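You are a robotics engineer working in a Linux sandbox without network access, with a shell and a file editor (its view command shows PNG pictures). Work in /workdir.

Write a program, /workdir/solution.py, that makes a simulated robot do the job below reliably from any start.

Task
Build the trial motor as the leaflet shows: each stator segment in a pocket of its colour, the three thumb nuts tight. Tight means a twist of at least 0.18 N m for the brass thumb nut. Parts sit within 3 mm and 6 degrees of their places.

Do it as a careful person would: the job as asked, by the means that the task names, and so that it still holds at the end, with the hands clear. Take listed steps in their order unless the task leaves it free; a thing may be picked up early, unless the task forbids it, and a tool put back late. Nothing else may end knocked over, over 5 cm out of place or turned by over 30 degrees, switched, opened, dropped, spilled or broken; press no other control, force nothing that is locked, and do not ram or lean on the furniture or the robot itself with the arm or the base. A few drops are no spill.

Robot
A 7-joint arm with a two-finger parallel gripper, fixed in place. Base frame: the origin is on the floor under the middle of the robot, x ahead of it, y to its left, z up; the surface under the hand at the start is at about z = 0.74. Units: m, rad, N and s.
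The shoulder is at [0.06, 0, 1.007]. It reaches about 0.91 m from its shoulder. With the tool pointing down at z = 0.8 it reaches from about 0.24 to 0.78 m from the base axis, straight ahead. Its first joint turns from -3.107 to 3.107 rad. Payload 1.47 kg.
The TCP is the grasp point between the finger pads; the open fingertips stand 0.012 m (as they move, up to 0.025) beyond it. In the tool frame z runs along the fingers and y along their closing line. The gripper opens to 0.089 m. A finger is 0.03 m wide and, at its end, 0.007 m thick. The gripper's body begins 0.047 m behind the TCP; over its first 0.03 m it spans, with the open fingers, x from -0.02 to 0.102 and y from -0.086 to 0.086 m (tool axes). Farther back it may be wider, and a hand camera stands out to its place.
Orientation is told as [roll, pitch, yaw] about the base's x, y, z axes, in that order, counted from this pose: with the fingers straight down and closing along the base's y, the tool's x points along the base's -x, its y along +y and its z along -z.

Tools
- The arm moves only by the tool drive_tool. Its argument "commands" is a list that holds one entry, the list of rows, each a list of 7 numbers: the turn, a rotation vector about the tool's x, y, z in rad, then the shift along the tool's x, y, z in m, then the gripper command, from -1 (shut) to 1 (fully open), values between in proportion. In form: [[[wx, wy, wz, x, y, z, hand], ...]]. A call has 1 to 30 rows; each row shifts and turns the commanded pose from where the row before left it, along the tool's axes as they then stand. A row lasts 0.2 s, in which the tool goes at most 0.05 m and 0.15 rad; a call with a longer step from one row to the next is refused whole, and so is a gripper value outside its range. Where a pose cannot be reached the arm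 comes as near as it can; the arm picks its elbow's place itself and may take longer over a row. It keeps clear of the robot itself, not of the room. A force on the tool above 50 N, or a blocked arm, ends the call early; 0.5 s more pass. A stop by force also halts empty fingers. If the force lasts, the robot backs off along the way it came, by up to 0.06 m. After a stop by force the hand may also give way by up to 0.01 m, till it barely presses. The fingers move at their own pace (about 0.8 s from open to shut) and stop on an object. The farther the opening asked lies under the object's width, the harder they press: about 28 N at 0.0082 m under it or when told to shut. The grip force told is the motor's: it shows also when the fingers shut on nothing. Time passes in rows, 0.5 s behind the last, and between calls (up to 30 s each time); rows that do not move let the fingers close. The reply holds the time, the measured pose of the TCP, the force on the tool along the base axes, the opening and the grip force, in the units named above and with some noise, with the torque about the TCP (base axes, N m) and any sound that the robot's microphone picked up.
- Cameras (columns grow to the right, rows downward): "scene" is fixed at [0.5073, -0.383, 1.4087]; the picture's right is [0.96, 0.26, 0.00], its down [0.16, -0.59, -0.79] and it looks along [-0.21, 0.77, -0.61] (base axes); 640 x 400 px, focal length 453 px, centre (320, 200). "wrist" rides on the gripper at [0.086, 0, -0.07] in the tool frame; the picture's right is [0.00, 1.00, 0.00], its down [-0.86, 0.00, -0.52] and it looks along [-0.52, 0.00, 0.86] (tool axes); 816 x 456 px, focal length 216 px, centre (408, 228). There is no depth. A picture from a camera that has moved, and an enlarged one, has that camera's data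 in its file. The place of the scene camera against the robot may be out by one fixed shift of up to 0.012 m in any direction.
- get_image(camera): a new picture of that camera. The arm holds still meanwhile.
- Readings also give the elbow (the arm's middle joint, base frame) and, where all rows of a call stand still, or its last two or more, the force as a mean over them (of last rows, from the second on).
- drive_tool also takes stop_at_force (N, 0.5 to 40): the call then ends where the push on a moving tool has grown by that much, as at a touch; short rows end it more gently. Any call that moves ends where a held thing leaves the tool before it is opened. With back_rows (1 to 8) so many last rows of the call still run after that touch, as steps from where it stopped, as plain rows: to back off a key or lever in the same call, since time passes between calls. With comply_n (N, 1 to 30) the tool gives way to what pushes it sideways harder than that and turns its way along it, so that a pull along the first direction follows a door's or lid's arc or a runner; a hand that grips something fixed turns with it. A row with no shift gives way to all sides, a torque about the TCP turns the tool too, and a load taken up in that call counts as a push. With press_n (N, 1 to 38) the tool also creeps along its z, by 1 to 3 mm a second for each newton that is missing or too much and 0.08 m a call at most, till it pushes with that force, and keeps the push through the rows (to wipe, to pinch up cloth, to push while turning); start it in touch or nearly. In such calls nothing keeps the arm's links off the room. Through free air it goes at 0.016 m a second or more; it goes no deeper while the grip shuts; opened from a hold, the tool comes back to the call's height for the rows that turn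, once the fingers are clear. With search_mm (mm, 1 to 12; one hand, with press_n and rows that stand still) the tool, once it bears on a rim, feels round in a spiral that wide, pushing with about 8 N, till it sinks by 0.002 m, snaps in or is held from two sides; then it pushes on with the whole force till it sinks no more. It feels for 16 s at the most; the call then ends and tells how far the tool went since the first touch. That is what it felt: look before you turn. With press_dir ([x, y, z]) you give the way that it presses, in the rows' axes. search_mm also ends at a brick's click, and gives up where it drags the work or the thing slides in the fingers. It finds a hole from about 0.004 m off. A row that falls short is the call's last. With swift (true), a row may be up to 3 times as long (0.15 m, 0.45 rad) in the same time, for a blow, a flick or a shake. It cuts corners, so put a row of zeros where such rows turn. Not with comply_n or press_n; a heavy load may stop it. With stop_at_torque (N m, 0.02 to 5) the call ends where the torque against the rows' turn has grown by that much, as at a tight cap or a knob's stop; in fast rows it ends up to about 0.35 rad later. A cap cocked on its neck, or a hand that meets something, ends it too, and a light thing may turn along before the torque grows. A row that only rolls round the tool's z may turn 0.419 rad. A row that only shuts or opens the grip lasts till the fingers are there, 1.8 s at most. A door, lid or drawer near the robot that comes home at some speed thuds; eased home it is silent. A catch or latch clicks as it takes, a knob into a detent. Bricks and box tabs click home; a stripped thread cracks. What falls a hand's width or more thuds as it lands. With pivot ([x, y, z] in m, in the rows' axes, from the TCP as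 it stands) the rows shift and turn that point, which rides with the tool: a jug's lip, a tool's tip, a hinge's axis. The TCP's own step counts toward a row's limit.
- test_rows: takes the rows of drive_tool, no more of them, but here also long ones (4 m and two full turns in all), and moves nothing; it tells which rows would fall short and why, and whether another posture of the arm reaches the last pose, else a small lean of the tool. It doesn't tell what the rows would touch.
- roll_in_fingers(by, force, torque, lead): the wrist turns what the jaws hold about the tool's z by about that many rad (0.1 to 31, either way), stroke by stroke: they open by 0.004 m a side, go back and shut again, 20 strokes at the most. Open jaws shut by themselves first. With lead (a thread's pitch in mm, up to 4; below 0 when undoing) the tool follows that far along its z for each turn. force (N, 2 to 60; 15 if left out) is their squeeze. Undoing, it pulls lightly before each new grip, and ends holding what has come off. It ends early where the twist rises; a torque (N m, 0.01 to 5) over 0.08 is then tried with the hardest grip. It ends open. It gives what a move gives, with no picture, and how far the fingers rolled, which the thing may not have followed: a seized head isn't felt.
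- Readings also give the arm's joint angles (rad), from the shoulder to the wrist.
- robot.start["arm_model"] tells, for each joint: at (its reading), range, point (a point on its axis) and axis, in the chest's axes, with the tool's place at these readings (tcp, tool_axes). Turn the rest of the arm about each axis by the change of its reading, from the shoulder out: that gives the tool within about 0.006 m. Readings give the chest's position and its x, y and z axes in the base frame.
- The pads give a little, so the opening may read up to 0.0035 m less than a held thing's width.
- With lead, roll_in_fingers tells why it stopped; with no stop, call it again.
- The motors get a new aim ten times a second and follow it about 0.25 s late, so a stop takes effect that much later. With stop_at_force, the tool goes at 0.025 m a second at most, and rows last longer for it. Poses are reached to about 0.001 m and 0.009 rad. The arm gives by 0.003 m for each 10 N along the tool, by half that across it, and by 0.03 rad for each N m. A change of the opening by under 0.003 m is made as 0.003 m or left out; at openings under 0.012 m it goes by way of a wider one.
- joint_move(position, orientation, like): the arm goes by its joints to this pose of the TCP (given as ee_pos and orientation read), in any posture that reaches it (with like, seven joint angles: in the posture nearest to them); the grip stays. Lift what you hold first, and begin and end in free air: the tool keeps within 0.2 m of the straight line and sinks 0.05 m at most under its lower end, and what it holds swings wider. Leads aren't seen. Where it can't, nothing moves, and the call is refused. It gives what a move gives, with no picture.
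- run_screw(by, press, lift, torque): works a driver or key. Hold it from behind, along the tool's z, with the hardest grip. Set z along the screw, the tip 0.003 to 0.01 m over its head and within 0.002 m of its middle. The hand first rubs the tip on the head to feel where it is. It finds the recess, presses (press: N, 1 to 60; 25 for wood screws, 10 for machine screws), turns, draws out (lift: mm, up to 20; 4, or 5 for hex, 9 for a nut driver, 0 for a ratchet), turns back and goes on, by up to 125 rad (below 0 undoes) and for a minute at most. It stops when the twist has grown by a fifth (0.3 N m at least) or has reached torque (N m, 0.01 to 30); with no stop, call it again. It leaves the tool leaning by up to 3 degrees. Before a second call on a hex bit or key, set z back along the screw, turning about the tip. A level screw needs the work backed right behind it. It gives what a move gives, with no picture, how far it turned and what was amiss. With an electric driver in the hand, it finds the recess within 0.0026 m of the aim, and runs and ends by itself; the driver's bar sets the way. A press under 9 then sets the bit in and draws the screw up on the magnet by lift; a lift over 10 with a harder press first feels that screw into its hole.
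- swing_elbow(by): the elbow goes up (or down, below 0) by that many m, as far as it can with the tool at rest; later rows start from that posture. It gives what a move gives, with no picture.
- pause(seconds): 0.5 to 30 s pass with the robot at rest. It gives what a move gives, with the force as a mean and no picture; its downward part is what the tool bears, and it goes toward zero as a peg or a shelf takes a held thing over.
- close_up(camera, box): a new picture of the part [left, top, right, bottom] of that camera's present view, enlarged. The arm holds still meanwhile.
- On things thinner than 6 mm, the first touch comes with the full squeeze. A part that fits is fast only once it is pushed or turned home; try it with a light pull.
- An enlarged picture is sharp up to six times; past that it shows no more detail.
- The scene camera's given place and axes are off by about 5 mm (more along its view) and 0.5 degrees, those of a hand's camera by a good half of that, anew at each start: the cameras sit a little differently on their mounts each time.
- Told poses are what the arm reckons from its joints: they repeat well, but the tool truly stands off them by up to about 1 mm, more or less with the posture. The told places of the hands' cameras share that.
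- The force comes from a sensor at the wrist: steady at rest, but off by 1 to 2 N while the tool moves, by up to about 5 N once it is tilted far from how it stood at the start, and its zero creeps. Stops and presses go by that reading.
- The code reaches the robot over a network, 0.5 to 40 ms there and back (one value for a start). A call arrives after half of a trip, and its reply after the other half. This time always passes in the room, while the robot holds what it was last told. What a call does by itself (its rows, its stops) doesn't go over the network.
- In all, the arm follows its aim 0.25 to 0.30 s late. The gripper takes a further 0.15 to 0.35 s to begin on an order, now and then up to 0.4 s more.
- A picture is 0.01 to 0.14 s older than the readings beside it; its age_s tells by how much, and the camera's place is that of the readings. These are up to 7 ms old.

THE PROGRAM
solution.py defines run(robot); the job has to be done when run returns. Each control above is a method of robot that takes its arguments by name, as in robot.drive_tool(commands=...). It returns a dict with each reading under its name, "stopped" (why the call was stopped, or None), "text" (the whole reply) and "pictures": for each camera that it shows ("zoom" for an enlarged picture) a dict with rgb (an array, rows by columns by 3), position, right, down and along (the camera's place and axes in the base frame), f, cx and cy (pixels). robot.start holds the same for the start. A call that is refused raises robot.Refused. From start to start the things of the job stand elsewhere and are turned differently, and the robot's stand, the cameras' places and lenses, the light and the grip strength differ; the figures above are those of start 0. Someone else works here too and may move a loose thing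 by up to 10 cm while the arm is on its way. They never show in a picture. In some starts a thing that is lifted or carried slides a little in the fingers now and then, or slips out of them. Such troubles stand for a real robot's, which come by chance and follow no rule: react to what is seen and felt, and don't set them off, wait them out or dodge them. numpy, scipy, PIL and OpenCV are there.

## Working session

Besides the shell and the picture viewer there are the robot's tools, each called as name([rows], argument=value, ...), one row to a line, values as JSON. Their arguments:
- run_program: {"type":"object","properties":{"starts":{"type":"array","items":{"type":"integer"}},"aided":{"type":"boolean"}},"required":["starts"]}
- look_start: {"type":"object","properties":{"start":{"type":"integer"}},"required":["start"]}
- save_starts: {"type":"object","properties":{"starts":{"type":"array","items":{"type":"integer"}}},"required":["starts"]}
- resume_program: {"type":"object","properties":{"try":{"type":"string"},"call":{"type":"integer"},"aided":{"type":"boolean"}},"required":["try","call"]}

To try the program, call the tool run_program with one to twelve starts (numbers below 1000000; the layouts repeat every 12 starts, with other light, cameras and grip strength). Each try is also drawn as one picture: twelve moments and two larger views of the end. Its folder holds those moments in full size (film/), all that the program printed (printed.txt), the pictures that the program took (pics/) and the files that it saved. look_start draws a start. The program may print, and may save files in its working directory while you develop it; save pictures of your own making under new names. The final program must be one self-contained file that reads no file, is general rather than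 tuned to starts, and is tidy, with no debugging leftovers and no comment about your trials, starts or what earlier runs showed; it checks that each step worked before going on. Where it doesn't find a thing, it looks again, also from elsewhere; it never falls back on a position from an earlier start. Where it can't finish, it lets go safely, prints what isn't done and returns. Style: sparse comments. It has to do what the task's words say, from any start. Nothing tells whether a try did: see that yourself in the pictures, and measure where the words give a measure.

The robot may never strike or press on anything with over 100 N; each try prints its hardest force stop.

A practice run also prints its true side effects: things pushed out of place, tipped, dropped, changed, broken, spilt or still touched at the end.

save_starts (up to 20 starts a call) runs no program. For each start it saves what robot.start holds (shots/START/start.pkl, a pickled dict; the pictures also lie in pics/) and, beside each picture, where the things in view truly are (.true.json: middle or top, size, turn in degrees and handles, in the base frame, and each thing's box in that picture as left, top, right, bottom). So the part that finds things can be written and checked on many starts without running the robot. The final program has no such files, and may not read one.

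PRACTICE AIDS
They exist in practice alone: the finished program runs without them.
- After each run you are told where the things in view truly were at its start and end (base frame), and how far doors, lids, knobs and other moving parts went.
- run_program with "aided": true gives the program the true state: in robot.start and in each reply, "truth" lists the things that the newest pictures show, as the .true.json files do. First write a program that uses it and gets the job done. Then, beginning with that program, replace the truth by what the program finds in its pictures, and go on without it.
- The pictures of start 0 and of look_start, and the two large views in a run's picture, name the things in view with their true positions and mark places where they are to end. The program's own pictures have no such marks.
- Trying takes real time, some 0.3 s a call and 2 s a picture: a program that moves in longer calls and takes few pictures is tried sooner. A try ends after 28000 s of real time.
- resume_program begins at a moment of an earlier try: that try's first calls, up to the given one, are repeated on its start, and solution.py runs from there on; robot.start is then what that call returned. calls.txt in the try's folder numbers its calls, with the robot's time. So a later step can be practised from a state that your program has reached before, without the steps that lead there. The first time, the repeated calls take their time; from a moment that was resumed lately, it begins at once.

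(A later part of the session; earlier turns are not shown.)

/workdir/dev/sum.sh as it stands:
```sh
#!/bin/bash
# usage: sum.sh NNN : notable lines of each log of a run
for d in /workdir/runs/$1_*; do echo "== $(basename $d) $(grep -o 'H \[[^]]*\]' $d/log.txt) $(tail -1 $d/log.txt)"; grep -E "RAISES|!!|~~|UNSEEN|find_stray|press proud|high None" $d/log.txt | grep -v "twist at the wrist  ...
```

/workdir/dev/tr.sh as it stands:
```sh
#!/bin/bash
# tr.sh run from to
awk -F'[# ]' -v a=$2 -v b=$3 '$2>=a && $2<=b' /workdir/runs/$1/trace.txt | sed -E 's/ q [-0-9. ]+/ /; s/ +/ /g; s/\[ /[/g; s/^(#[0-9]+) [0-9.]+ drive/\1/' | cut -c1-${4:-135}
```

run_program(starts=[1111,1112,1113,1114,1115,1116,1117,1118,1119,1120,1121,1122])

```text
start 1111: the program ran to its end; ended at 1609 s after 628 calls; force stops 0; side effects: none; picture: runs/080_start1111/film.png
truly, at the start (base frame, m): trial motor housing middle [0.414, 0.414, 0.794], turned -45.0 degrees; red stator segment middle [0.238, 0.634, 0.762], turned 121.0 degrees; yellow stator segment middle [0.321, 0.57, 0.762], turned 26.0 degrees; blue stator segment middle [0.502, 0.554, 0.762], turned -83.0 degrees; red stator segment middle [0.313, 0.287, 0.762], turned -131.0 degrees; yellow stator segment middle [0.433, 0.667, 0.762], turned 62.0 degrees; blue stator segment middle [0.137, 0.628, 0.762], turned 50.0 degrees; red stator segment middle [0.281, 0.382, 0.762], turned 45.0 degrees; yellow stator segment middle [0.028, 0.658, 0.762], turned 42.0 degrees; blue stator segment middle [0.184, 0.516, 0.762], turned 130.0 degrees; motor bearing middle [0.035, 0.563, 0.748], turned 45.0 degrees; motor bearing middle [0.574, 0.285, 0.748], turned 141.0 degrees; magnet rotor middle [0.691,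 0.284, 0.799], turned -120.0 degrees; terminal ring middle [0.47, 0.207, 0.749], turned -30.0 degrees; three-armed end shield middle [0.606, 0.422, 0.749], turned -113.0 degrees; white spacer middle [0.645, 0.137, 0.748], turned 85.0 degrees
truly, at the end (base frame, m): trial motor housing middle [0.414, 0.414, 0.794], turned -45.0 degrees; red stator segment middle [0.442, 0.443, 0.792], turned -45.0 degrees; yellow stator segment middle [0.376, 0.396, 0.792], turned 115.0 degrees; blue stator segment middle [0.454, 0.417, 0.792], turned -85.0 degrees; red stator segment middle [0.424, 0.375, 0.792], turned -165.0 degrees; yellow stator segment middle [0.447, 0.39, 0.792], turned -125.0 degrees; blue stator segment middle [0.39, 0.447, 0.792], turned 35.0 degrees; yellow stator segment middle [0.417, 0.454, 0.792], turned -5.0 degrees; blue stator segment middle [0.397, 0.377, 0.792], turned 155.0 degrees; motor bearing middle [0.414, 0.414, 0.852], turned 8.0 degrees; magnet rotor middle [0.414, 0.414, 0.819], turned -92.0 degrees; terminal ring middle [0.425, 0.41, 0.822], turned -45.0 degrees; three-armed end shield middle [0.404, 0.405, 0.843], turned -165.0 degrees; white spacer middle [0.347, 0.408, 0.826], turned 134.0 degrees; brass thumb nut middle [0.442, 0.474, 0.848], turned 100.0 degrees; brass thumb nut middle [0.452, 0.359, 0.848], turned 94.0 degrees
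The motor is built, and its nuts are tight.

start 1112: the program ran to its end; ended at 1625 s after 617 calls; force stops 0; side effects: none; picture: runs/080_start1112/film.png
truly, at the start (base frame, m): trial motor housing middle [0.535, 0.15, 0.794], turned -90.0 degrees; red stator segment middle [0.391, 0.238, 0.762], turned -167.0 degrees; yellow stator segment middle [0.393, 0.515, 0.762], turned -66.0 degrees; blue stator segment middle [0.7, 0.511, 0.762], turned -126.0 degrees; red stator segment middle [0.398, 0.361, 0.762], turned 118.0 degrees; yellow stator segment middle [0.412, 0.446, 0.762], turned 128.0 degrees; blue stator segment middle [0.329, 0.266, 0.762], turned -111.0 degrees; red stator segment middle [0.507, 0.293, 0.762], turned -22.0 degrees; yellow stator segment middle [0.616, 0.442, 0.762], turned 127.0 degrees; blue stator segment middle [0.601, 0.291, 0.762], turned -130.0 degrees; motor bearing middle [0.691, 0.343, 0.748], turned -75.0 degrees; motor bearing middle [0.578, 0.366, 0.748], turned 47.0 degrees; magnet rotor middle [0.367, 0.045, 0.799], turned 28.0 degrees; terminal ring middle [0.463, -0.117, 0.749], turned 2.0 degrees; three-armed end shield middle [0.643, -0.043, 0.749], turned -118.0 degrees; white spacer middle [0.538, -0.228, 0.748], turned -30.0 degrees
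truly, at the end (base frame, m): trial motor housing middle [0.535, 0.15, 0.794], turned -90.0 degrees; red stator segment middle [0.514, 0.185, 0.792], turned 30.0 degrees; yellow stator segment middle [0.542, 0.109, 0.792], turned -170.0 degrees; blue stator segment middle [0.542, 0.191, 0.792], turned -10.0 degrees; red stator segment middle [0.515, 0.114, 0.792], turned 150.0 degrees; yellow stator segment middle [0.497, 0.164, 0.792], turned 70.0 degrees; blue stator segment middle [0.567, 0.124, 0.792], turned -130.0 degrees; red stator segment middle [0.575, 0.15, 0.792], turned -90.0 degrees; yellow stator segment middle [0.566, 0.176, 0.792], turned -50.0 degrees; blue stator segment middle [0.497, 0.136, 0.792], turned 110.0 degrees; motor bearing middle [0.535, 0.15, 0.852], turned -87.0 degrees; magnet rotor middle [0.535, 0.15, 0.819], turned 42.0 degrees; terminal ring middle [0.542, 0.161, 0.822], turned 30.0 degrees; three-armed end shield middle [0.541, 0.138, 0.843], turned -90.0 degrees; white spacer middle [0.524, 0.084, 0.826], turned 7.0 degrees; white spacer middle [0.598, 0.172, 0.826], turned -128.0 degrees
Trying again, as the shield is not between the fingers.
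The motor is built, and its nuts are tight.

start 1113: the program ran to its end; ended at 1873 s after 732 calls; force stops 0; side effects: none; picture: runs/080_start1113/film.png
truly, at the start (base frame, m): trial motor housing middle [0.449, 0.308, 0.794], turned -45.0 degrees; red stator segment middle [0.539, 0.501, 0.762], turned -23.0 degrees; yellow stator segment middle [0.202, 0.599, 0.762], turned 13.0 degrees; blue stator segment middle [0.313, 0.519, 0.762], turned 129.0 degrees; red stator segment middle [0.581, 0.423, 0.762], turned 39.0 degrees; yellow stator segment middle [0.242, 0.504, 0.762], turned 30.0 degrees; blue stator segment middle [0.124, 0.418, 0.762], turned -175.0 degrees; red stator segment middle [0.119, 0.577, 0.762], turned 20.0 degrees; yellow stator segment middle [0.392, 0.448, 0.762], turned -146.0 degrees; blue stator segment middle [0.194, 0.341, 0.762], turned 38.0 degrees; motor bearing middle [0.151, 0.507, 0.748], turned 105.0 degrees; motor bearing middle [0.341, 0.206, 0.748], turned 152.0 degrees; magnet rotor middle [0.64, -0.07, 0.799], turned 6.0 degrees; terminal ring middle [0.474, 0.077, 0.749], turned -10.0 degrees; three-armed end shield middle [0.658, 0.209, 0.749], turned -29.0 degrees; white spacer middle [0.709, 0.092, 0.748], turned 141.0 degrees
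truly, at the end (base frame, m): trial motor housing middle [0.449, 0.308, 0.794], turned -45.0 degrees; red stator segment middle [0.477, 0.336, 0.792], turned -45.0 degrees; yellow stator segment middle [0.452, 0.348, 0.792], turned -5.0 degrees; blue stator segment middle [0.431, 0.27, 0.792], turned 155.0 degrees; red stator segment middle [0.459, 0.269, 0.792], turned -165.0 degrees; yellow stator segment middle [0.412, 0.29, 0.792], turned 115.0 degrees; blue stator segment middle [0.426, 0.341, 0.792], turned 36.0 degrees; red stator segment middle [0.409, 0.318, 0.792], turned 75.0 degrees; yellow stator segment middle [0.483, 0.284, 0.792], turned -125.0 degrees; blue stator segment middle [0.49, 0.311, 0.792], turned -84.0 degrees; motor bearing middle [0.449, 0.308, 0.852], turned 155.0 degrees; magnet rotor middle [0.449, 0.308, 0.819], turned 46.0 degrees; terminal ring middle [0.447, 0.32, 0.822], turned 75.0 degrees; three-armed end shield middle [0.461, 0.304, 0.843], turned -45.0 degrees; white spacer middle [0.477, 0.369, 0.826], turned 171.0 degrees; white spacer middle [0.488, 0.253, 0.826], turned 25.0 degrees
Trying again, as the red is not between the fingers.
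Trying again, as the blue has left the fingers.
Trying again, as the ring is not found in reach.
Trying again, as the nut has left the fingers.
The motor is built, and its nuts are tight.

start 1114: the program ran to its end; ended at 2439 s after 986 calls; force stops 0; side effects: none; picture: runs/080_start1114/film.png
truly, at the start (base frame, m): trial motor housing middle [0.449, 0.449, 0.794], turned -45.0 degrees; red stator segment middle [0.232, 0.708, 0.762], turned 140.0 degrees; yellow stator segment middle [0.178, 0.624, 0.762], turned -15.0 degrees; blue stator segment middle [0.306, 0.516, 0.762], turned -53.0 degrees; red stator segment middle [0.374, 0.553, 0.762], turned 150.0 degrees; yellow stator segment middle [0.158, 0.792, 0.762], turned -141.0 degrees; blue stator segment middle [0.564, 0.513, 0.762], turned -120.0 degrees; red stator segment middle [0.067, 0.689, 0.762], turned -83.0 degrees; yellow stator segment middle [0.438, 0.611, 0.762], turned -70.0 degrees; blue stator segment middle [0.262, 0.598, 0.762], turned -66.0 degrees; motor bearing middle [0.14, 0.501, 0.748], turned 81.0 degrees; motor bearing middle [0.263, 0.381, 0.748], turned -53.0 degrees; magnet rotor middle [0.83, 0.162, 0.799], turned -123.0 degrees; terminal ring middle [0.531, 0.247, 0.749], turned -137.0 degrees; three-armed end shield middle [0.644, 0.393, 0.749], turned -42.0 degrees; white spacer middle [0.359, 0.288, 0.748], turned 90.0 degrees
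truly, at the end (base frame, m): trial motor housing middle [0.449, 0.449, 0.794], turned -45.0 degrees; red stator segment middle [0.41, 0.46, 0.792], turned 75.0 degrees; yellow stator segment middle [0.453, 0.49, 0.792], turned -5.0 degrees; blue stator segment middle [0.489, 0.453, 0.792], turned -85.0 degrees; red stator segment middle [0.478, 0.478, 0.792], turned -45.0 degrees; yellow stator segment middle [0.412, 0.431, 0.792], turned 115.0 degrees; blue stator segment middle [0.432, 0.412, 0.792], turned 155.0 degrees; red stator segment middle [0.46, 0.409, 0.792], turned -165.0 degrees; yellow stator segment middle [0.483, 0.425, 0.792], turned -125.0 degrees; blue stator segment middle [0.425, 0.483, 0.792], turned 35.0 degrees; motor bearing middle [0.449, 0.449, 0.852], turned -67.0 degrees; magnet rotor middle [0.449, 0.449, 0.819], turned -95.0 degrees; terminal ring middle [0.44, 0.441, 0.822], turned -165.0 degrees; three-armed end shield middle [0.461, 0.445, 0.843], turned -45.0 degrees; white spacer middle [0.477, 0.51, 0.826], turned 98.0 degrees; brass thumb nut middle [0.382, 0.443, 0.848], turned 30.0 degrees
Trying again, as the red has left the fingers.
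Trying again, as the red has left the fingers.
Trying again, as the blue has left the fingers.
Trying again, as the blue has left the fingers.
Trying again, as the blue has left the fingers.
Trying again, as the blue is not between the fingers.
Trying again, as the blue has left the fingers.
Trying again, as the rotor has left the fingers.
Trying again, as the shield has left the fingers.
Trying again, as the nut has slid in the fingers.
The motor is built, and its nuts are tight.

start 1115: the program ran to its end; ended at 1843 s after 750 calls; force stops 0; side effects: none; picture: runs/080_start1115/film.png
truly, at the start (base frame, m): trial motor housing middle [0.414, 0.414, 0.794], turned -45.0 degrees; red stator segment middle [0.247, 0.491, 0.762], turned 47.0 degrees; yellow stator segment middle [0.284, 0.691, 0.762], turned 11.0 degrees; blue stator segment middle [0.373, 0.692, 0.762], turned 157.0 degrees; red stator segment middle [0.122, 0.695, 0.762], turned -52.0 degrees; yellow stator segment middle [0.496, 0.496, 0.762], turned -33.0 degrees; blue stator segment middle [0.192, 0.414, 0.762], turned 89.0 degrees; red stator segment middle [0.337, 0.556, 0.762], turned -137.0 degrees; yellow stator segment middle [0.13, 0.54, 0.762], turned -91.0 degrees; blue stator segment middle [0.427, 0.602, 0.762], turned -24.0 degrees; motor bearing middle [0.117, 0.469, 0.748], turned -120.0 degrees; motor bearing middle [0.323, 0.635, 0.748], turned -67.0 degrees; magnet rotor middle [0.797, 0.163, 0.799], turned 37.0 degrees; terminal ring middle [0.423, 0.241, 0.749], turned 138.0 degrees; three-armed end shield middle [0.598, 0.351, 0.749], turned 120.0 degrees; white spacer middle [0.491, 0.065, 0.748], turned 36.0 degrees
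truly, at the end (base frame, m): trial motor housing middle [0.414, 0.414, 0.794], turned -45.0 degrees; red stator segment middle [0.374, 0.424, 0.792], turned 75.0 degrees; yellow stator segment middle [0.417, 0.455, 0.792], turned -5.0 degrees; blue stator segment middle [0.454, 0.417, 0.792], turned -85.0 degrees; red stator segment middle [0.443, 0.443, 0.792], turned -44.0 degrees; yellow stator segment middle [0.377, 0.397, 0.792], turned 115.0 degrees; blue stator segment middle [0.39, 0.447, 0.792], turned 35.0 degrees; red stator segment middle [0.424, 0.374, 0.792], turned -164.0 degrees; yellow stator segment middle [0.447, 0.391, 0.792], turned -125.0 degrees; blue stator segment middle [0.396, 0.377, 0.792], turned 156.0 degrees; motor bearing middle [0.414, 0.415, 0.852], turned -152.0 degrees; magnet rotor middle [0.414, 0.414, 0.819], turned 63.0 degrees; terminal ring middle [0.411, 0.426, 0.822], turned 75.0 degrees; three-armed end shield middle [0.411, 0.427, 0.843], turned 75.0 degrees; white spacer middle [0.452, 0.359, 0.826], turned 71.0 degrees; white spacer middle [0.441, 0.474, 0.826], turned 52.0 degrees
Trying again, as the bearing has left the fingers.
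Trying again, as the yellow has left the fingers.
Trying again, as the table is not felt where it should be.
Trying again, as the nut has slid in the fingers.
The motor is built, and its nuts are tight.

start 1116: the program ran to its end; ended at 1574 s after 620 calls; force stops 0; side effects: none; picture: runs/080_start1116/film.png
truly, at the start (base frame, m): trial motor housing middle [0.308, 0.449, 0.794], turned -45.0 degrees; red stator segment middle [0.45, 0.518, 0.762], turned -33.0 degrees; yellow stator segment middle [0.125, 0.451, 0.762], turned -56.0 degrees; blue stator segment middle [0.125, 0.668, 0.762], turned -125.0 degrees; red stator segment middle [0.214, 0.609, 0.762], turned -87.0 degrees; yellow stator segment middle [0.214, 0.704, 0.762], turned -6.0 degrees; blue stator segment middle [-0.052, 0.567, 0.762], turned -65.0 degrees; red stator segment middle [0.091, 0.533, 0.762], turned 35.0 degrees; yellow stator segment middle [0.347, 0.639, 0.762], turned -59.0 degrees; blue stator segment middle [0.052, 0.685, 0.762], turned -120.0 degrees; motor bearing middle [0.02, 0.504, 0.748], turned 162.0 degrees; motor bearing middle [0.237, 0.367, 0.748], turned 118.0 degrees; magnet rotor middle [0.629, 0.214, 0.799], turned 55.0 degrees; terminal ring middle [0.337, 0.265, 0.749], turned 153.0 degrees; three-armed end shield middle [0.506, 0.388, 0.749], turned 25.0 degrees; white spacer middle [0.463, 0.162, 0.748], turned 165.0 degrees
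truly, at the end (base frame, m): trial motor housing middle [0.308, 0.449, 0.794], turned -45.0 degrees; red stator segment middle [0.336, 0.477, 0.792], turned -45.0 degrees; yellow stator segment middle [0.341, 0.426, 0.792], turned -126.0 degrees; red stator segment middle [0.318, 0.41, 0.792], turned -165.0 degrees; blue stator segment middle [0.348, 0.453, 0.792], turned -85.0 degrees; yellow stator segment middle [0.312, 0.49, 0.792], turned -5.0 degrees; blue stator segment middle [0.284, 0.483, 0.792], turned 35.0 degrees; motor bearing middle [0.308, 0.45, 0.852], turned 134.0 degrees; magnet rotor middle [0.308, 0.45, 0.819], turned 99.0 degrees; terminal ring middle [0.298, 0.44, 0.822], turned -165.0 degrees; three-armed end shield middle [0.305, 0.462, 0.843], turned 75.0 degrees; white spacer middle [0.336, 0.51, 0.826], turned -149.0 degrees; white spacer middle [0.347, 0.394, 0.826], turned -44.0 degrees; brass thumb nut middle [0.336, 0.51, 0.848], turned -47.0 degrees; brass thumb nut middle [0.346, 0.394, 0.848], turned -134.0 degrees; brass thumb nut middle [0.241, 0.443, 0.848], turned 151.0 degrees
The motor is built, and its nuts are tight.

start 1117: the program ran to its end; ended at 1615 s after 629 calls; force stops 0; side effects: none; picture: runs/080_start1117/film.png
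truly, at the start (base frame, m): trial motor housing middle [0.535, 0.15, 0.794], turned -90.0 degrees; red stator segment middle [0.42, 0.212, 0.762], turned -99.0 degrees; yellow stator segment middle [0.383, 0.305, 0.762], turned -13.0 degrees; blue stator segment middle [0.502, 0.421, 0.762], turned -105.0 degrees; red stator segment middle [0.569, 0.39, 0.762], turned 73.0 degrees; yellow stator segment middle [0.426, 0.424, 0.762], turned -61.0 degrees; blue stator segment middle [0.607, 0.588, 0.762], turned 0.0 degrees; red stator segment middle [0.411, 0.585, 0.762], turned -130.0 degrees; yellow stator segment middle [0.461, 0.318, 0.762], turned -121.0 degrees; blue stator segment middle [0.653, 0.437, 0.762], turned 59.0 degrees; motor bearing middle [0.645, 0.244, 0.748], turned 135.0 degrees; motor bearing middle [0.339, 0.195, 0.748], turned 38.0 degrees; magnet rotor middle [0.811, -0.165, 0.799], turned -84.0 degrees; terminal ring middle [0.392, 0.06, 0.749], turned 0.0 degrees; three-armed end shield middle [0.58, -0.021, 0.749], turned -162.0 degrees; white spacer middle [0.648, -0.147, 0.748], turned 160.0 degrees
truly, at the end (base frame, m): trial motor housing middle [0.535, 0.15, 0.794], turned -90.0 degrees; red stator segment middle [0.576, 0.149, 0.792], turned -90.0 degrees; yellow stator segment middle [0.542, 0.11, 0.792], turned -170.0 degrees; blue stator segment middle [0.567, 0.123, 0.792], turned -130.0 degrees; red stator segment middle [0.515, 0.186, 0.792], turned 29.0 degrees; yellow stator segment middle [0.566, 0.176, 0.792], turned -50.0 degrees; blue stator segment middle [0.497, 0.136, 0.792], turned 110.0 degrees; red stator segment middle [0.515, 0.115, 0.792], turned 150.0 degrees; yellow stator segment middle [0.497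, 0.164, 0.792], turned 70.0 degrees; blue stator segment middle [0.542, 0.19, 0.792], turned -10.0 degrees; motor bearing middle [0.535, 0.15, 0.852], turned 136.0 degrees; magnet rotor middle [0.535, 0.15, 0.819], turned -57.0 degrees; terminal ring middle [0.541, 0.16, 0.822], turned 30.0 degrees; three-armed end shield middle [0.541, 0.138, 0.843], turned -90.0 degrees; white spacer middle [0.598, 0.173, 0.826], turned -168.0 degrees; white spacer middle [0.523, 0.084, 0.826], turned -90.0 degrees
The motor is built, and its nuts are tight.

start 1118: the program ran to its end; ended at 1753 s after 682 calls; force stops 0; side effects: none; picture: runs/080_start1118/film.png
truly, at the start (base frame, m): trial motor housing middle [0.535, 0.1, 0.794], turned -90.0 degrees; red stator segment middle [0.366, 0.419, 0.762], turned 145.0 degrees; yellow stator segment middle [0.513, -0.013, 0.762], turned -9.0 degrees; blue stator segment middle [0.616, 0.497, 0.762], turned 85.0 degrees; red stator segment middle [0.671, 0.002, 0.762], turned 11.0 degrees; yellow stator segment middle [0.571, 0.215, 0.762], turned -71.0 degrees; blue stator segment middle [0.73, 0.344, 0.762], turned 114.0 degrees; red stator segment middle [0.691, 0.253, 0.762], turned 108.0 degrees; yellow stator segment middle [0.645, 0.155, 0.762], turned -159.0 degrees; blue stator segment middle [0.47, 0.323, 0.762], turned -43.0 degrees; motor bearing middle [0.464, 0.391, 0.748], turned -99.0 degrees; motor bearing middle [0.673, 0.068, 0.748], turned 46.0 degrees; magnet rotor middle [0.605, -0.379, 0.799], turned -174.0 degrees; terminal ring middle [0.394, -0.2, 0.749], turned 33.0 degrees; three-armed end shield middle [0.573, -0.133, 0.749], turned -92.0 degrees; white spacer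 middle [0.333, 0.032, 0.748], turned 121.0 degrees
truly, at the end (base frame, m): trial motor housing middle [0.535, 0.1, 0.794], turned -90.0 degrees; red stator segment middle [0.515, 0.065, 0.792], turned 150.0 degrees; yellow stator segment middle [0.497, 0.114, 0.792], turned 70.0 degrees; blue stator segment middle [0.543, 0.14, 0.792], turned -10.0 degrees; red stator segment middle [0.515, 0.135, 0.792], turned 30.0 degrees; yellow stator segment middle [0.566, 0.126, 0.792], turned -51.0 degrees; blue stator segment middle [0.497, 0.086, 0.792], turned 110.0 degrees; red stator segment middle [0.575, 0.1, 0.792], turned -90.0 degrees; yellow stator segment middle [0.542, 0.059, 0.792], turned -170.0 degrees; blue stator segment middle [0.566, 0.074, 0.792], turned -130.0 degrees; motor bearing middle [0.535, 0.1, 0.852], turned 49.0 degrees; magnet rotor middle [0.535, 0.1, 0.819], turned -126.0 degrees; terminal ring middle [0.542, 0.11, 0.822], turned 30.0 degrees; three-armed end shield middle [0.541, 0.089, 0.843], turned -90.0 degrees; white spacer middle [0.598, 0.123, 0.826], turned 167.0 degrees; brass thumb nut middle [0.523, 0.034, 0.848], turned 129.0 degrees
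Trying again, as the blue has left the fingers.
Trying again, as the blue has left the fingers.
Trying again, as the spacer is not between the fingers.
The motor is built, and its nuts are tight.

start 1119: the program ran to its end; ended at 1558 s after 583 calls; force stops 0; side effects: none; picture: runs/080_start1119/film.png
truly, at the start (base frame, m): trial motor housing middle [0.343, 0.414, 0.794], turned -45.0 degrees; red stator segment middle [0.237, 0.575, 0.762], turned -95.0 degrees; yellow stator segment middle [0.164, 0.405, 0.762], turned 5.0 degrees; blue stator segment middle [0.303, 0.651, 0.762], turned -120.0 degrees; red stator segment middle [0.015, 0.536, 0.762], turned -1.0 degrees; yellow stator segment middle [0.161, 0.664, 0.762], turned -103.0 degrees; blue stator segment middle [0.101, 0.598, 0.762], turned 105.0 degrees; red stator segment middle [0.049, 0.678, 0.762], turned 76.0 degrees; yellow stator segment middle [0.422, 0.539, 0.762], turned 176.0 degrees; blue stator segment middle [0.196, 0.719, 0.762], turned -165.0 degrees; motor bearing middle [0.37, 0.571, 0.748], turned -39.0 degrees; motor bearing middle [0.223, 0.275, 0.748], turned 78.0 degrees; magnet rotor middle [0.542, 0.034, 0.799], turned -17.0 degrees; terminal ring middle [0.448, 0.214, 0.749], turned 51.0 degrees; three-armed end shield middle [0.542, 0.337, 0.749], turned -137.0 degrees; white spacer middle [0.601, 0.132, 0.748], turned 35.0 degrees
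truly, at the end (base frame, m): trial motor housing middle [0.343, 0.414, 0.794], turned -45.0 degrees; red stator segment middle [0.353, 0.375, 0.792], turned -165.0 degrees; yellow stator segment middle [0.347, 0.455, 0.792], turned -5.0 degrees; blue stator segment middle [0.383, 0.417, 0.792], turned -85.0 degrees; red stator segment middle [0.371, 0.442, 0.792], turned -45.0 degrees; yellow stator segment middle [0.306, 0.397, 0.792], turned 115.0 degrees; blue stator segment middle [0.32, 0.447, 0.792], turned 35.0 degrees; red stator segment middle [0.303, 0.424, 0.792], turned 75.0 degrees; yellow stator segment middle [0.376, 0.39, 0.792], turned -125.0 degrees; blue stator segment middle [0.326, 0.376, 0.792], turned 155.0 degrees; motor bearing middle [0.343, 0.414, 0.852], turned 79.0 degrees; magnet rotor middle [0.343, 0.414, 0.819], turned 27.0 degrees; terminal ring middle [0.34, 0.427, 0.822], turned 75.0 degrees; three-armed end shield middle [0.333, 0.405, 0.843], turned -165.0 degrees; white spacer middle [0.371, 0.475, 0.826], turned 55.0 degrees; white spacer middle [0.382, 0.359, 0.826], turned -16.0 degrees
Trying again, as the red has left the fingers.
The motor is built, and its nuts are tight.

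start 1120: the program ran to its end; ended at 1689 s after 666 calls; force stops 0; side effects: none; picture: runs/080_start1120/film.png
truly, at the start (base frame, m): trial motor housing middle [0.484, 0.343, 0.794], turned -45.0 degrees; red stator segment middle [0.339, 0.413, 0.762], turned -72.0 degrees; yellow stator segment middle [0.213, 0.519, 0.762], turned -130.0 degrees; blue stator segment middle [0.324, 0.263, 0.762], turned -44.0 degrees; red stator segment middle [0.603, 0.466, 0.762], turned -136.0 degrees; yellow stator segment middle [0.193, 0.459, 0.762], turned -129.0 degrees; blue stator segment middle [0.103, 0.446, 0.762], turned 134.0 degrees; red stator segment middle [0.368, 0.565, 0.762], turned -141.0 degrees; yellow stator segment middle [0.489, 0.516, 0.762], turned 56.0 degrees; blue stator segment middle [0.324, 0.609, 0.762], turned 2.0 degrees; motor bearing middle [0.569, 0.418, 0.748], turned -106.0 degrees; motor bearing middle [0.386, 0.46, 0.748], turned 59.0 degrees; magnet rotor middle [0.874, 0.324, 0.799], turned -164.0 degrees; terminal ring middle [0.542, 0.129, 0.749], turned -55.0 degrees; three-armed end shield middle [0.704, 0.262, 0.749], turned -62.0 degrees; white spacer middle [0.724, -0.041, 0.748], turned -99.0 degrees
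truly, at the end (base frame, m): trial motor housing middle [0.484, 0.343, 0.794], turned -45.0 degrees; red stator segment middle [0.513, 0.372, 0.792], turned -45.0 degrees; yellow stator segment middle [0.517, 0.32, 0.792], turned -125.0 degrees; blue stator segment middle [0.525, 0.347, 0.792], turned -85.0 degrees; yellow stator segment middle [0.448, 0.326, 0.792], turned 115.0 degrees; blue stator segment middle [0.467, 0.306, 0.792], turned 155.0 degrees; red stator segment middle [0.496, 0.303, 0.792], turned -165.0 degrees; yellow stator segment middle [0.488, 0.384, 0.792], turned -5.0 degrees; blue stator segment middle [0.461, 0.376, 0.792], turned 35.0 degrees; motor bearing middle [0.485, 0.343, 0.852], turned -111.0 degrees; magnet rotor middle [0.485, 0.343, 0.819], turned -133.0 degrees; terminal ring middle [0.497, 0.34, 0.822], turned -45.0 degrees; three-armed end shield middle [0.497, 0.34, 0.843], turned -45.0 degrees; white spacer middle [0.513, 0.403, 0.826], turned 12.0 degrees; brass thumb nut middle [0.523, 0.288, 0.848], turned -178.0 degrees; brass thumb nut middle [0.418, 0.337, 0.848], turned 30.0 degrees
The motor is built, and its nuts are tight.

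start 1121: the program ran to its end; ended at 1752 s after 671 calls; force stops 0; side effects: none; picture: runs/080_start1121/film.png
truly, at the start (base frame, m): trial motor housing middle [0.449, 0.449, 0.794], turned -45.0 degrees; red stator segment middle [0.292, 0.509, 0.762], turned 128.0 degrees; yellow stator segment middle [0.173, 0.702, 0.762], turned 10.0 degrees; blue stator segment middle [0.401, 0.794, 0.762], turned 98.0 degrees; red stator segment middle [0.106, 0.622, 0.762], turned 162.0 degrees; yellow stator segment middle [0.337, 0.619, 0.762], turned 100.0 degrees; blue stator segment middle [0.476, 0.64, 0.762], turned -105.0 degrees; red stator segment middle [0.35, 0.386, 0.762], turned 20.0 degrees; yellow stator segment middle [0.324, 0.722, 0.762], turned 125.0 degrees; blue stator segment middle [0.127, 0.536, 0.762], turned -103.0 degrees; motor bearing middle [0.253, 0.399, 0.748], turned 95.0 degrees; motor bearing middle [0.361, 0.291, 0.748], turned -135.0 degrees; magnet rotor middle [0.853, 0.196, 0.764], turned -125.0 degrees; terminal ring middle [0.555, 0.22, 0.749], turned 35.0 degrees; three-armed end shield middle [0.708, 0.354, 0.749], turned 36.0 degrees; white spacer middle [0.651, 0.143, 0.748], turned -12.0 degrees
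truly, at the end (base frame, m): trial motor housing middle [0.449, 0.449, 0.794], turned -45.0 degrees; red stator segment middle [0.479, 0.478, 0.792], turned -45.0 degrees; yellow stator segment middle [0.452, 0.489, 0.792], turned -5.0 degrees; blue stator segment middle [0.426, 0.482, 0.792], turned 35.0 degrees; red stator segment middle [0.459, 0.41, 0.792], turned -165.0 degrees; blue stator segment middle [0.432, 0.412, 0.792], turned 155.0 degrees; red stator segment middle [0.409, 0.459, 0.792], turned 75.0 degrees; yellow stator segment middle [0.482, 0.426, 0.792], turned -125.0 degrees; blue stator segment middle [0.49, 0.452, 0.792], turned -85.0 degrees; motor bearing middle [0.449, 0.45, 0.852], turned 89.0 degrees; magnet rotor middle [0.45, 0.45, 0.819], turned -26.0 degrees; terminal ring middle [0.447, 0.461, 0.822], turned 75.0 degrees; three-armed end shield middle [0.447, 0.462, 0.843], turned 75.0 degrees; white spacer middle [0.487, 0.394, 0.826], turned 21.0 degrees; white spacer middle [0.383, 0.444, 0.826], turned -61.0 degrees; white spacer middle [0.477, 0.51, 0.826], turned 106.0 degrees
Trying again, as the arm was stopped: the arm fell short.
The motor is built, and its nuts are tight.

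start 1122: the program ran to its end; ended at 1720 s after 671 calls; force stops 0; side effects: none; picture: runs/080_start1122/film.png
truly, at the start (base frame, m): trial motor housing middle [0.378, 0.449, 0.794], turned -45.0 degrees; red stator segment middle [0.221, 0.427, 0.762], turned -35.0 degrees; yellow stator segment middle [0.294, 0.251, 0.762], turned -129.0 degrees; blue stator segment middle [0.015, 0.661, 0.762], turned -30.0 degrees; red stator segment middle [0.333, 0.675, 0.762], turned 76.0 degrees; yellow stator segment middle [0.175, 0.39, 0.762], turned -96.0 degrees; blue stator segment middle [0.445, 0.589, 0.762], turned 31.0 degrees; red stator segment middle [0.16, 0.811, 0.762], turned 131.0 degrees; yellow stator segment middle [0.258, 0.725, 0.762], turned 5.0 degrees; blue stator segment middle [0.484, 0.542, 0.762], turned -9.0 degrees; motor bearing middle [0.281, 0.346, 0.748], turned -173.0 degrees; motor bearing middle [0.16, 0.53, 0.748], turned 113.0 degrees; magnet rotor middle [0.788, 0.199, 0.764], turned -119.0 degrees; terminal ring middle [0.431, 0.208, 0.749], turned -177.0 degrees; three-armed end shield middle [0.573, 0.37, 0.749], turned -73.0 degrees; white spacer middle [0.724, 0.355, 0.748], turned -71.0 degrees
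truly, at the end (base frame, m): trial motor housing middle [0.378, 0.449, 0.794], turned -45.0 degrees; red stator segment middle [0.406, 0.477, 0.792], turned -45.0 degrees; yellow stator segment middle [0.382, 0.49, 0.792], turned -5.0 degrees; blue stator segment middle [0.419, 0.452, 0.792], turned -85.0 degrees; red stator segment middle [0.339, 0.459, 0.792], turned 75.0 degrees; yellow stator segment middle [0.412, 0.425, 0.792], turned -125.0 degrees; blue stator segment middle [0.355, 0.482, 0.792], turned 36.0 degrees; red stator segment middle [0.389, 0.409, 0.792], turned -165.0 degrees; blue stator segment middle [0.36, 0.412, 0.792], turned 155.0 degrees; motor bearing middle [0.379, 0.449, 0.852], turned 91.0 degrees; magnet rotor middle [0.379, 0.45, 0.819], turned -147.0 degrees; terminal ring middle [0.37, 0.441, 0.822], turned -165.0 degrees; three-armed end shield middle [0.391, 0.445, 0.843], turned -45.0 degrees; white spacer middle [0.417, 0.395, 0.826], turned -68.0 degrees; white spacer middle [0.406, 0.51, 0.826], turned 32.0 degrees; brass thumb nut middle [0.407, 0.51, 0.848], turned 148.0 degrees
Trying again, as the red is not between the fingers.
The motor is built, and its nuts are tight.
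```

```bash
cd /workdir; dev/sum.sh 080 150 10; ls runs/080_start1114; cat runs/080_start1114/printed.txt | tail -5
```

```text
== 080_start1111 H [414.1 413.6 739.8] cpu 47
== 080_start1112 H [535.1 150.5 739.7] cpu 52
#403 t707 take RAISES the shield is not between the fingers [643.  -30.  775.3] w59.5
== 080_start1113 H [448.4 306.5 739.3] cpu 75
#134 t245 take RAISES the red is not between the fingers [580.8 421.1 789.8] w46.1
#281 t498 inspect blue 0.21 high None 
#291 t520 find_stray [544.  325.5 743.1] size [52.2 41.8 40.8] 
#395 t738 approach RAISES the ring is not found in reach [460.4  72.3 824.8] w27.7
== 080_start1114 H [448.3 448.  738.4] cpu 148
#328 t629 inspect blue 0.20 high None 
#337 t654 find_stray [536.3 486.7 737.4] size [53.7 57.1 53.6] 
#353 t698 find_stray [561.9 488.  737.4] size [55.8 45.9 54.2] 
#368 t739 find_stray [559.6 504.2 737.4] size [42.1 45.4 52.8] 
#373 t754 take RAISES the blue is not between the fingers [559.5 496.1 781.1] w52.8
== 080_start1115 H [412.8 414.3 739.4] cpu 66
   ~~ #46 heard: thud
#49 t116 inspect bearing 0.27 high None 
#62 t139 find_stray [337.1 446.9 739.2] size [29.7 35.6 33.4] 
#199 t352 inspect yellow 0.10 high None 
#230 t412 inspect yellow 0.18 high None 
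#358 t647 put_down RAISES the table is not felt where it should be [361.5 582.2 803.9] w29.9
== 080_start1116 H [308.7 449.  740.8] cpu 45
== 080_start1117 H [535.9 149.5 741.7] cpu 46
== 080_start1118 H [535.2  99.8 739.6] cpu 63
#413 t742 take RAISES the spacer is not between the fingers [ 358.3 -334.1  773.4] w30.8
== 080_start1119 H [343.2 413.3 739.9] cpu 47
== 080_start1120 H [483.7 342.5 740.2] cpu 63
#261 t455 inspect blue 0.17 high None 
== 080_start1121 H [448.4 449.8 740.4] cpu 61
   ~~ #322 out of reach, approached as far as the arm can: row 6 (row 6: joint 6, 7 at its end (1 is at the shoulder); short by 0.019 m and 0.0 rad)
#322 t618 approach RAISES the arm was stopped: the arm fell short [229.4 479.9 939.1] w27.7
   ~~ #323 out of reach, approached as far as the arm can: row 1 (row 1: joint 6, 7 at its end (1 is at the shoulder); short by 0.01 m and 0.0 rad)
== 080_start1122 H [377.5 448.6 739.8] cpu 55
#143 t262 take RAISES the red is not between the fingers [149.  803.8 791.3] w51.2
calls.txt
film
film.png
log.txt
pics
printed.txt
solution.py
states.txt
trace.txt
Trying again, as the blue has left the fingers.
Trying again, as the rotor has left the fingers.
Trying again, as the shield has left the fingers.
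Trying again, as the nut has slid in the fingers.
The motor is built, and its nuts are tight.
```

```bash
cd /workdir; grep -B14 -A10 "#395 t738 approach RAISES" runs/080_start1113/log.txt | cut -c1-170; echo ======; grep -B7 -A6 "#261 t455 inspect" runs/080_start1120/log.txt | cut -c1-170; echo ======; grep -B6 -A12 "#322 t618 approach" runs/080_start1121/log.txt | cut -c1-170; echo =====; grep -B4 -A14 "#199 t352 inspect" runs/080_start1115/log.txt | cut -c1-170
```

```text
#360 t673 approach rot97(639,-70) lean 0.00 tw 1.4 cost 0.0 open 28 suits 1 rights () 
#364 t682 take w11.9 F[-0.8  0.7 -5.7] q[-0.1  0.   1.3]
#367 t690 measure_load  0.98>0.98 d[-0.8  0.9  0.1] r[-0.  -0.1 -0. ] w11.9 
#369 t696 foot 20.4 F[-1.   0.5 -4. ]
#372 t699 inspect rotor 0.98 high -1.5 
#379 ---- ring
#381 t712 notice rin98(461,72) | 11
#383 t716 notice rin96(460,71) | 11
#385 t719 notice rin98(461,72) | 11
#387 t723 notice rin96(460,71) | 11
#389 t726 notice rin99(460,72) | 11
#391 t730 notice rin96(460,71) | 11
#393 t734 notice rin99(460,72) | 11
#395 t738 notice rin96(460,71) | 11
#395 t738 approach RAISES the ring is not found in reach [460.4  72.3 824.8] w27.7
#396 ---- ring
#398 t743 notice rin99(460,72) | 11
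#400 t747 notice rin96(461,71) | 11
#402 t751 notice rin98(461,72) | 11
#404 t754 notice rin96(461,71) | 11
#406 t758 notice rin99(460,72) | 11
#406 t758 approach rin99(460,72) lean 0.00 tw 1.0 cost 0.0 open 28 suits 1 rights () 
#410 t765 take w55.1 F[-0.6  0.9 -1.6] q[ 0. -0.  1.]
#412 t770 measure_load  0.57>0.89 d[-0.7  1.5 -3.2] r[ 0.1  0.  -0.2] w55.1 
#414 t775 foot 83.4 F[-0.7  0.9  0. ]
======
#242 t424 inspect blue 0.75 high 0.7 
#247 ---- blue
#249 t435 notice blu73(326,259) | 11
#249 t435 approach blu73(326,259) lean 0.00 tw 1.5 cost 0.0 open 46 suits 1 rights () 
#253 t441 take w30.0 F[ 0.   0.  -2.2] q[-0.3 -0.   1.6]
#255 t446 measure_load  0.53>0.85 d[-2.5 -0.3 -1.2] r[ 0.1  0.4 -0.1] w30.0 
#258 t452 foot 39.4 F[ 1.4 -1.8 -1.6]
#261 t455 inspect blue 0.17 high None 
#269 t467 push left 4.7 w0.0
#272 t471 press proud -0.2 blue 14N
#277 ---- blue
#279 t483 notice blu74(103,443) | 10
#279 t483 approach blu74(103,443) lean 0.00 tw 2.3 cost 0.0 open 46 suits 1 rights () 
#284 t490 take w30.0 F[-0.2  0.1 -2.5] q[ 0.1 -0.   2.3]
======
#306 ---- rotor
#308 t578 notice rot/0/94(853,197) nut75(844,170) | 11
#308 t578 approach rot/0/94(853,197) lean 0.80 tw 0.9 cost 1.6 open 64 suits 0 rights () 
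#314 t591 take w47.2 F[ 1.1 -0.4 -4.8] q[-0.7 -0.2  1.3]
#320 t612 put_down rot/0/100(253,499) q[-0.7 -1.8  2.3]
   ~~ #322 out of reach, approached as far as the arm can: row 6 (row 6: joint 6, 7 at its end (1 is at the shoulder); short by 0.019 m and 0.0 rad)
#322 t618 approach RAISES the arm was stopped: the arm fell short [229.4 479.9 939.1] w27.7
   ~~ #323 out of reach, approached as far as the arm can: row 1 (row 1: joint 6, 7 at its end (1 is at the shoulder); short by 0.01 m and 0.0 rad)
   joint_move #324 [ 1.2  0.1  0.   1.9 -0.   1.1  0.6]
#324 ---- rotor
#326 t626 notice rot/0/85(252,500) bea94(252,399) | 11
#326 t626 approach rot/0/85(252,500) lean 0.52 tw 0.5 cost 0.0 open 28 suits 1 rights () 
#331 t638 take w11.6 F[-0.2  0.5 -4.7] q[0.1 0.1 0.4]
#333 t643 measure_load  0.00>0.83 d[13.8 -0.7 17.7] r[ 0.  17.9  0.2] w11.6 
#335 t645 measure_load  0.88>0.88 d[0.2 0.5 0.1] r[-0.   0.  -0.1] w11.6 
#339 t654 foot 21.4 F[ 0.8 -0.4 -1.4]
   joint_move #343 [ 0.9  0.1 -0.   1.7  0.   1.3  0.3]
#345 t666 inspect rotor 0.84 high -1.3 
#349 ---- ring
=====
#189 t340 notice yel99(496,497) | 17
#189 t340 approach yel99(496,497) lean 0.00 tw -1.7 cost 0.0 open 46 suits 1 rights () 
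#197 t350 take w29.9 F[-0.1 -0.1 -1.9] q[ 0.1 -0.1 -1.7]
   !! #198 drive_tool stopped in row 10: the held thing left the tool; the commanded pose is now the measured one
#199 t352 inspect yellow 0.10 high None 
#201 t356 notice shi75(606,345) rin90(434,239) | 17
#204 t364 notice yel/0/78(413,576) blu73(192,414) blu64(430,620) yel55(283,689) bea100(255,577) | 18
   fit area -331 start [336.5 422.8 754.4] tilt 13
#213 t382 find_stray none
#213 ---- yellow
#215 t388 notice yel94(129,540) | 18
#215 t388 approach yel94(129,540) lean 0.00 tw -0.1 cost 0.0 open 46 suits 1 rights () 
#223 t398 take w29.9 F[ 0.1  0.2 -1.9] q[-0.1  0.1 -0.2]
#225 t404 measure_load  0.82>0.82 d[-0.4  0.4 -0. ] r[-0.   0.   0.2] w29.9 
#227 t409 foot 38.3 F[ 0.  -0.2 -1.6]
#230 t412 inspect yellow 0.18 high None 
#239 t425 push left 4.9 w0.0
#242 t428 press proud 0.1 yellow 14N
#246 ---- yellow
```

```bash
cd /workdir; dev/tr.sh 080_start1113 379 408 120; grep -n "ring" src/d_kinds.py
```

```text
#380 13 [463.3 70.1 825.4] [0.1 -0.1 130.7] F [-0.6 0.8 -0.6] T [-13. -8. 1.] w27.7 g0 
#382 11 [460.6 72.1 825. ] [0.1 -0.1 160.6] F [-0.5 0.7 -1.1] T [-12. -8. 0.] w27.7 g0 
#384 11 [460.7 72.2 825. ] [0.1 0. 130.7] F [-0.7 0.6 -0.7] T [-10. -10. 0.] w27.7 g0 
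#386 11 [460.8 72. 825. ] [0.1 -0.1 160.6] F [-0.8 0.9 -0.7] T [-15. -10. 0.] w27.7 g0 
#388 11 [460.8 72. 825.1] [0.1 0. 130.7] F [-0.5 0.8 -0.6] T [-12. -7. 0.] w27.7 g0 
#390 11 [461. 72.2 825. ] [0.1 -0.1 160.7] F [-0.5 0.8 -0.4] T [-13. -7. 0.] w27.7 g0 
#392 11 [461. 71.9 825. ] [0.1 0. 130.9] F [-0.7 0.8 -0.4] T [-14. -10. 0.] w27.7 g0 
#394 11 [460.4 72.3 824.8] [0.1 -0.1 160.7] F [-0.5 0.9 -0.5] T [-15. -7. 0.] w27.7 g0 
#396 7 [461.2 72.3 928.8] [0.1 -0.1 160.6] F [-0.7 0.6 -0.7] T [-12. -10. 0.] w27.7 g0 
#397 11 [460.6 71.4 825.7] [-0.1 0. 130.9] F [-0.6 1. -0.5] T [-17. -9. 0.] w27.7 g0 
#399 11 [461. 72.6 825.7] [-0.1 0. 160.9] F [-0.5 0.7 -0.6] T [-13. -7. 1.] w27.7 g0 
#401 11 [460.7 71.6 825.9] [-0.1 0. 131.1] F [-0.6 0.7 -0.7] T [-13. -8. 0.] w27.7 g0 
#403 10 [460.7 72.4 824.8] [-0.1 -0.1 160.5] F [-0.6 0.9 -0.7] T [-15. -8. 0.] w27.7 g0 
#405 11 [460.5 71.4 824.7] [-0.1 0. 130.6] F [-0.6 0.8 -0.6] T [-14. -8. 0.] w27.7 g0 
#407 3 [460.6 71.9 788.3] [-0.1 0. 130.6] F [-0.6 0.9 -0.8] T [-16. -9. 0.] w27.7 g0 
#408 9 [461.3 72.1 766.4] [0. 0. 130.6] F [-0.7 0.8 -0.7] T [-14. -11. 1.] w27.7 g0 
72:        out += [g for s in (-1, 1) for g in pinch(middle, bearing_of(s * x), np.ptp(across), tips, low, cost)]
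81:def ring_grasps():
126:    Kind('ring', 1, ring_outline, RING_BODY, Looks(('copper',), .012, (.06, .11), .004, range(0, 120, 3), .5),
127:         ring_grasps()),
135:    Kind('bearing', 2, bearing_outline, drum(16, 0, 16), Looks(('pale', 'neutral'), .016, (.014, .045), .006),
188:def fallen_bearing():
191:    return fallen('bearing', EX, fallen_bearing_outline, looks, grasps, SQUARE_OR_ASKEW)
201:          'bearing': [fallen_bearing()], 'spacer': [fallen_spacer()]}
227:        leaning = Pose(pose.p, rot(bearing_of(pose.R[:, 2]) * UP) @ rot(pose.tilt * EY))
229:    if name in ('ring', 'shield'):
```

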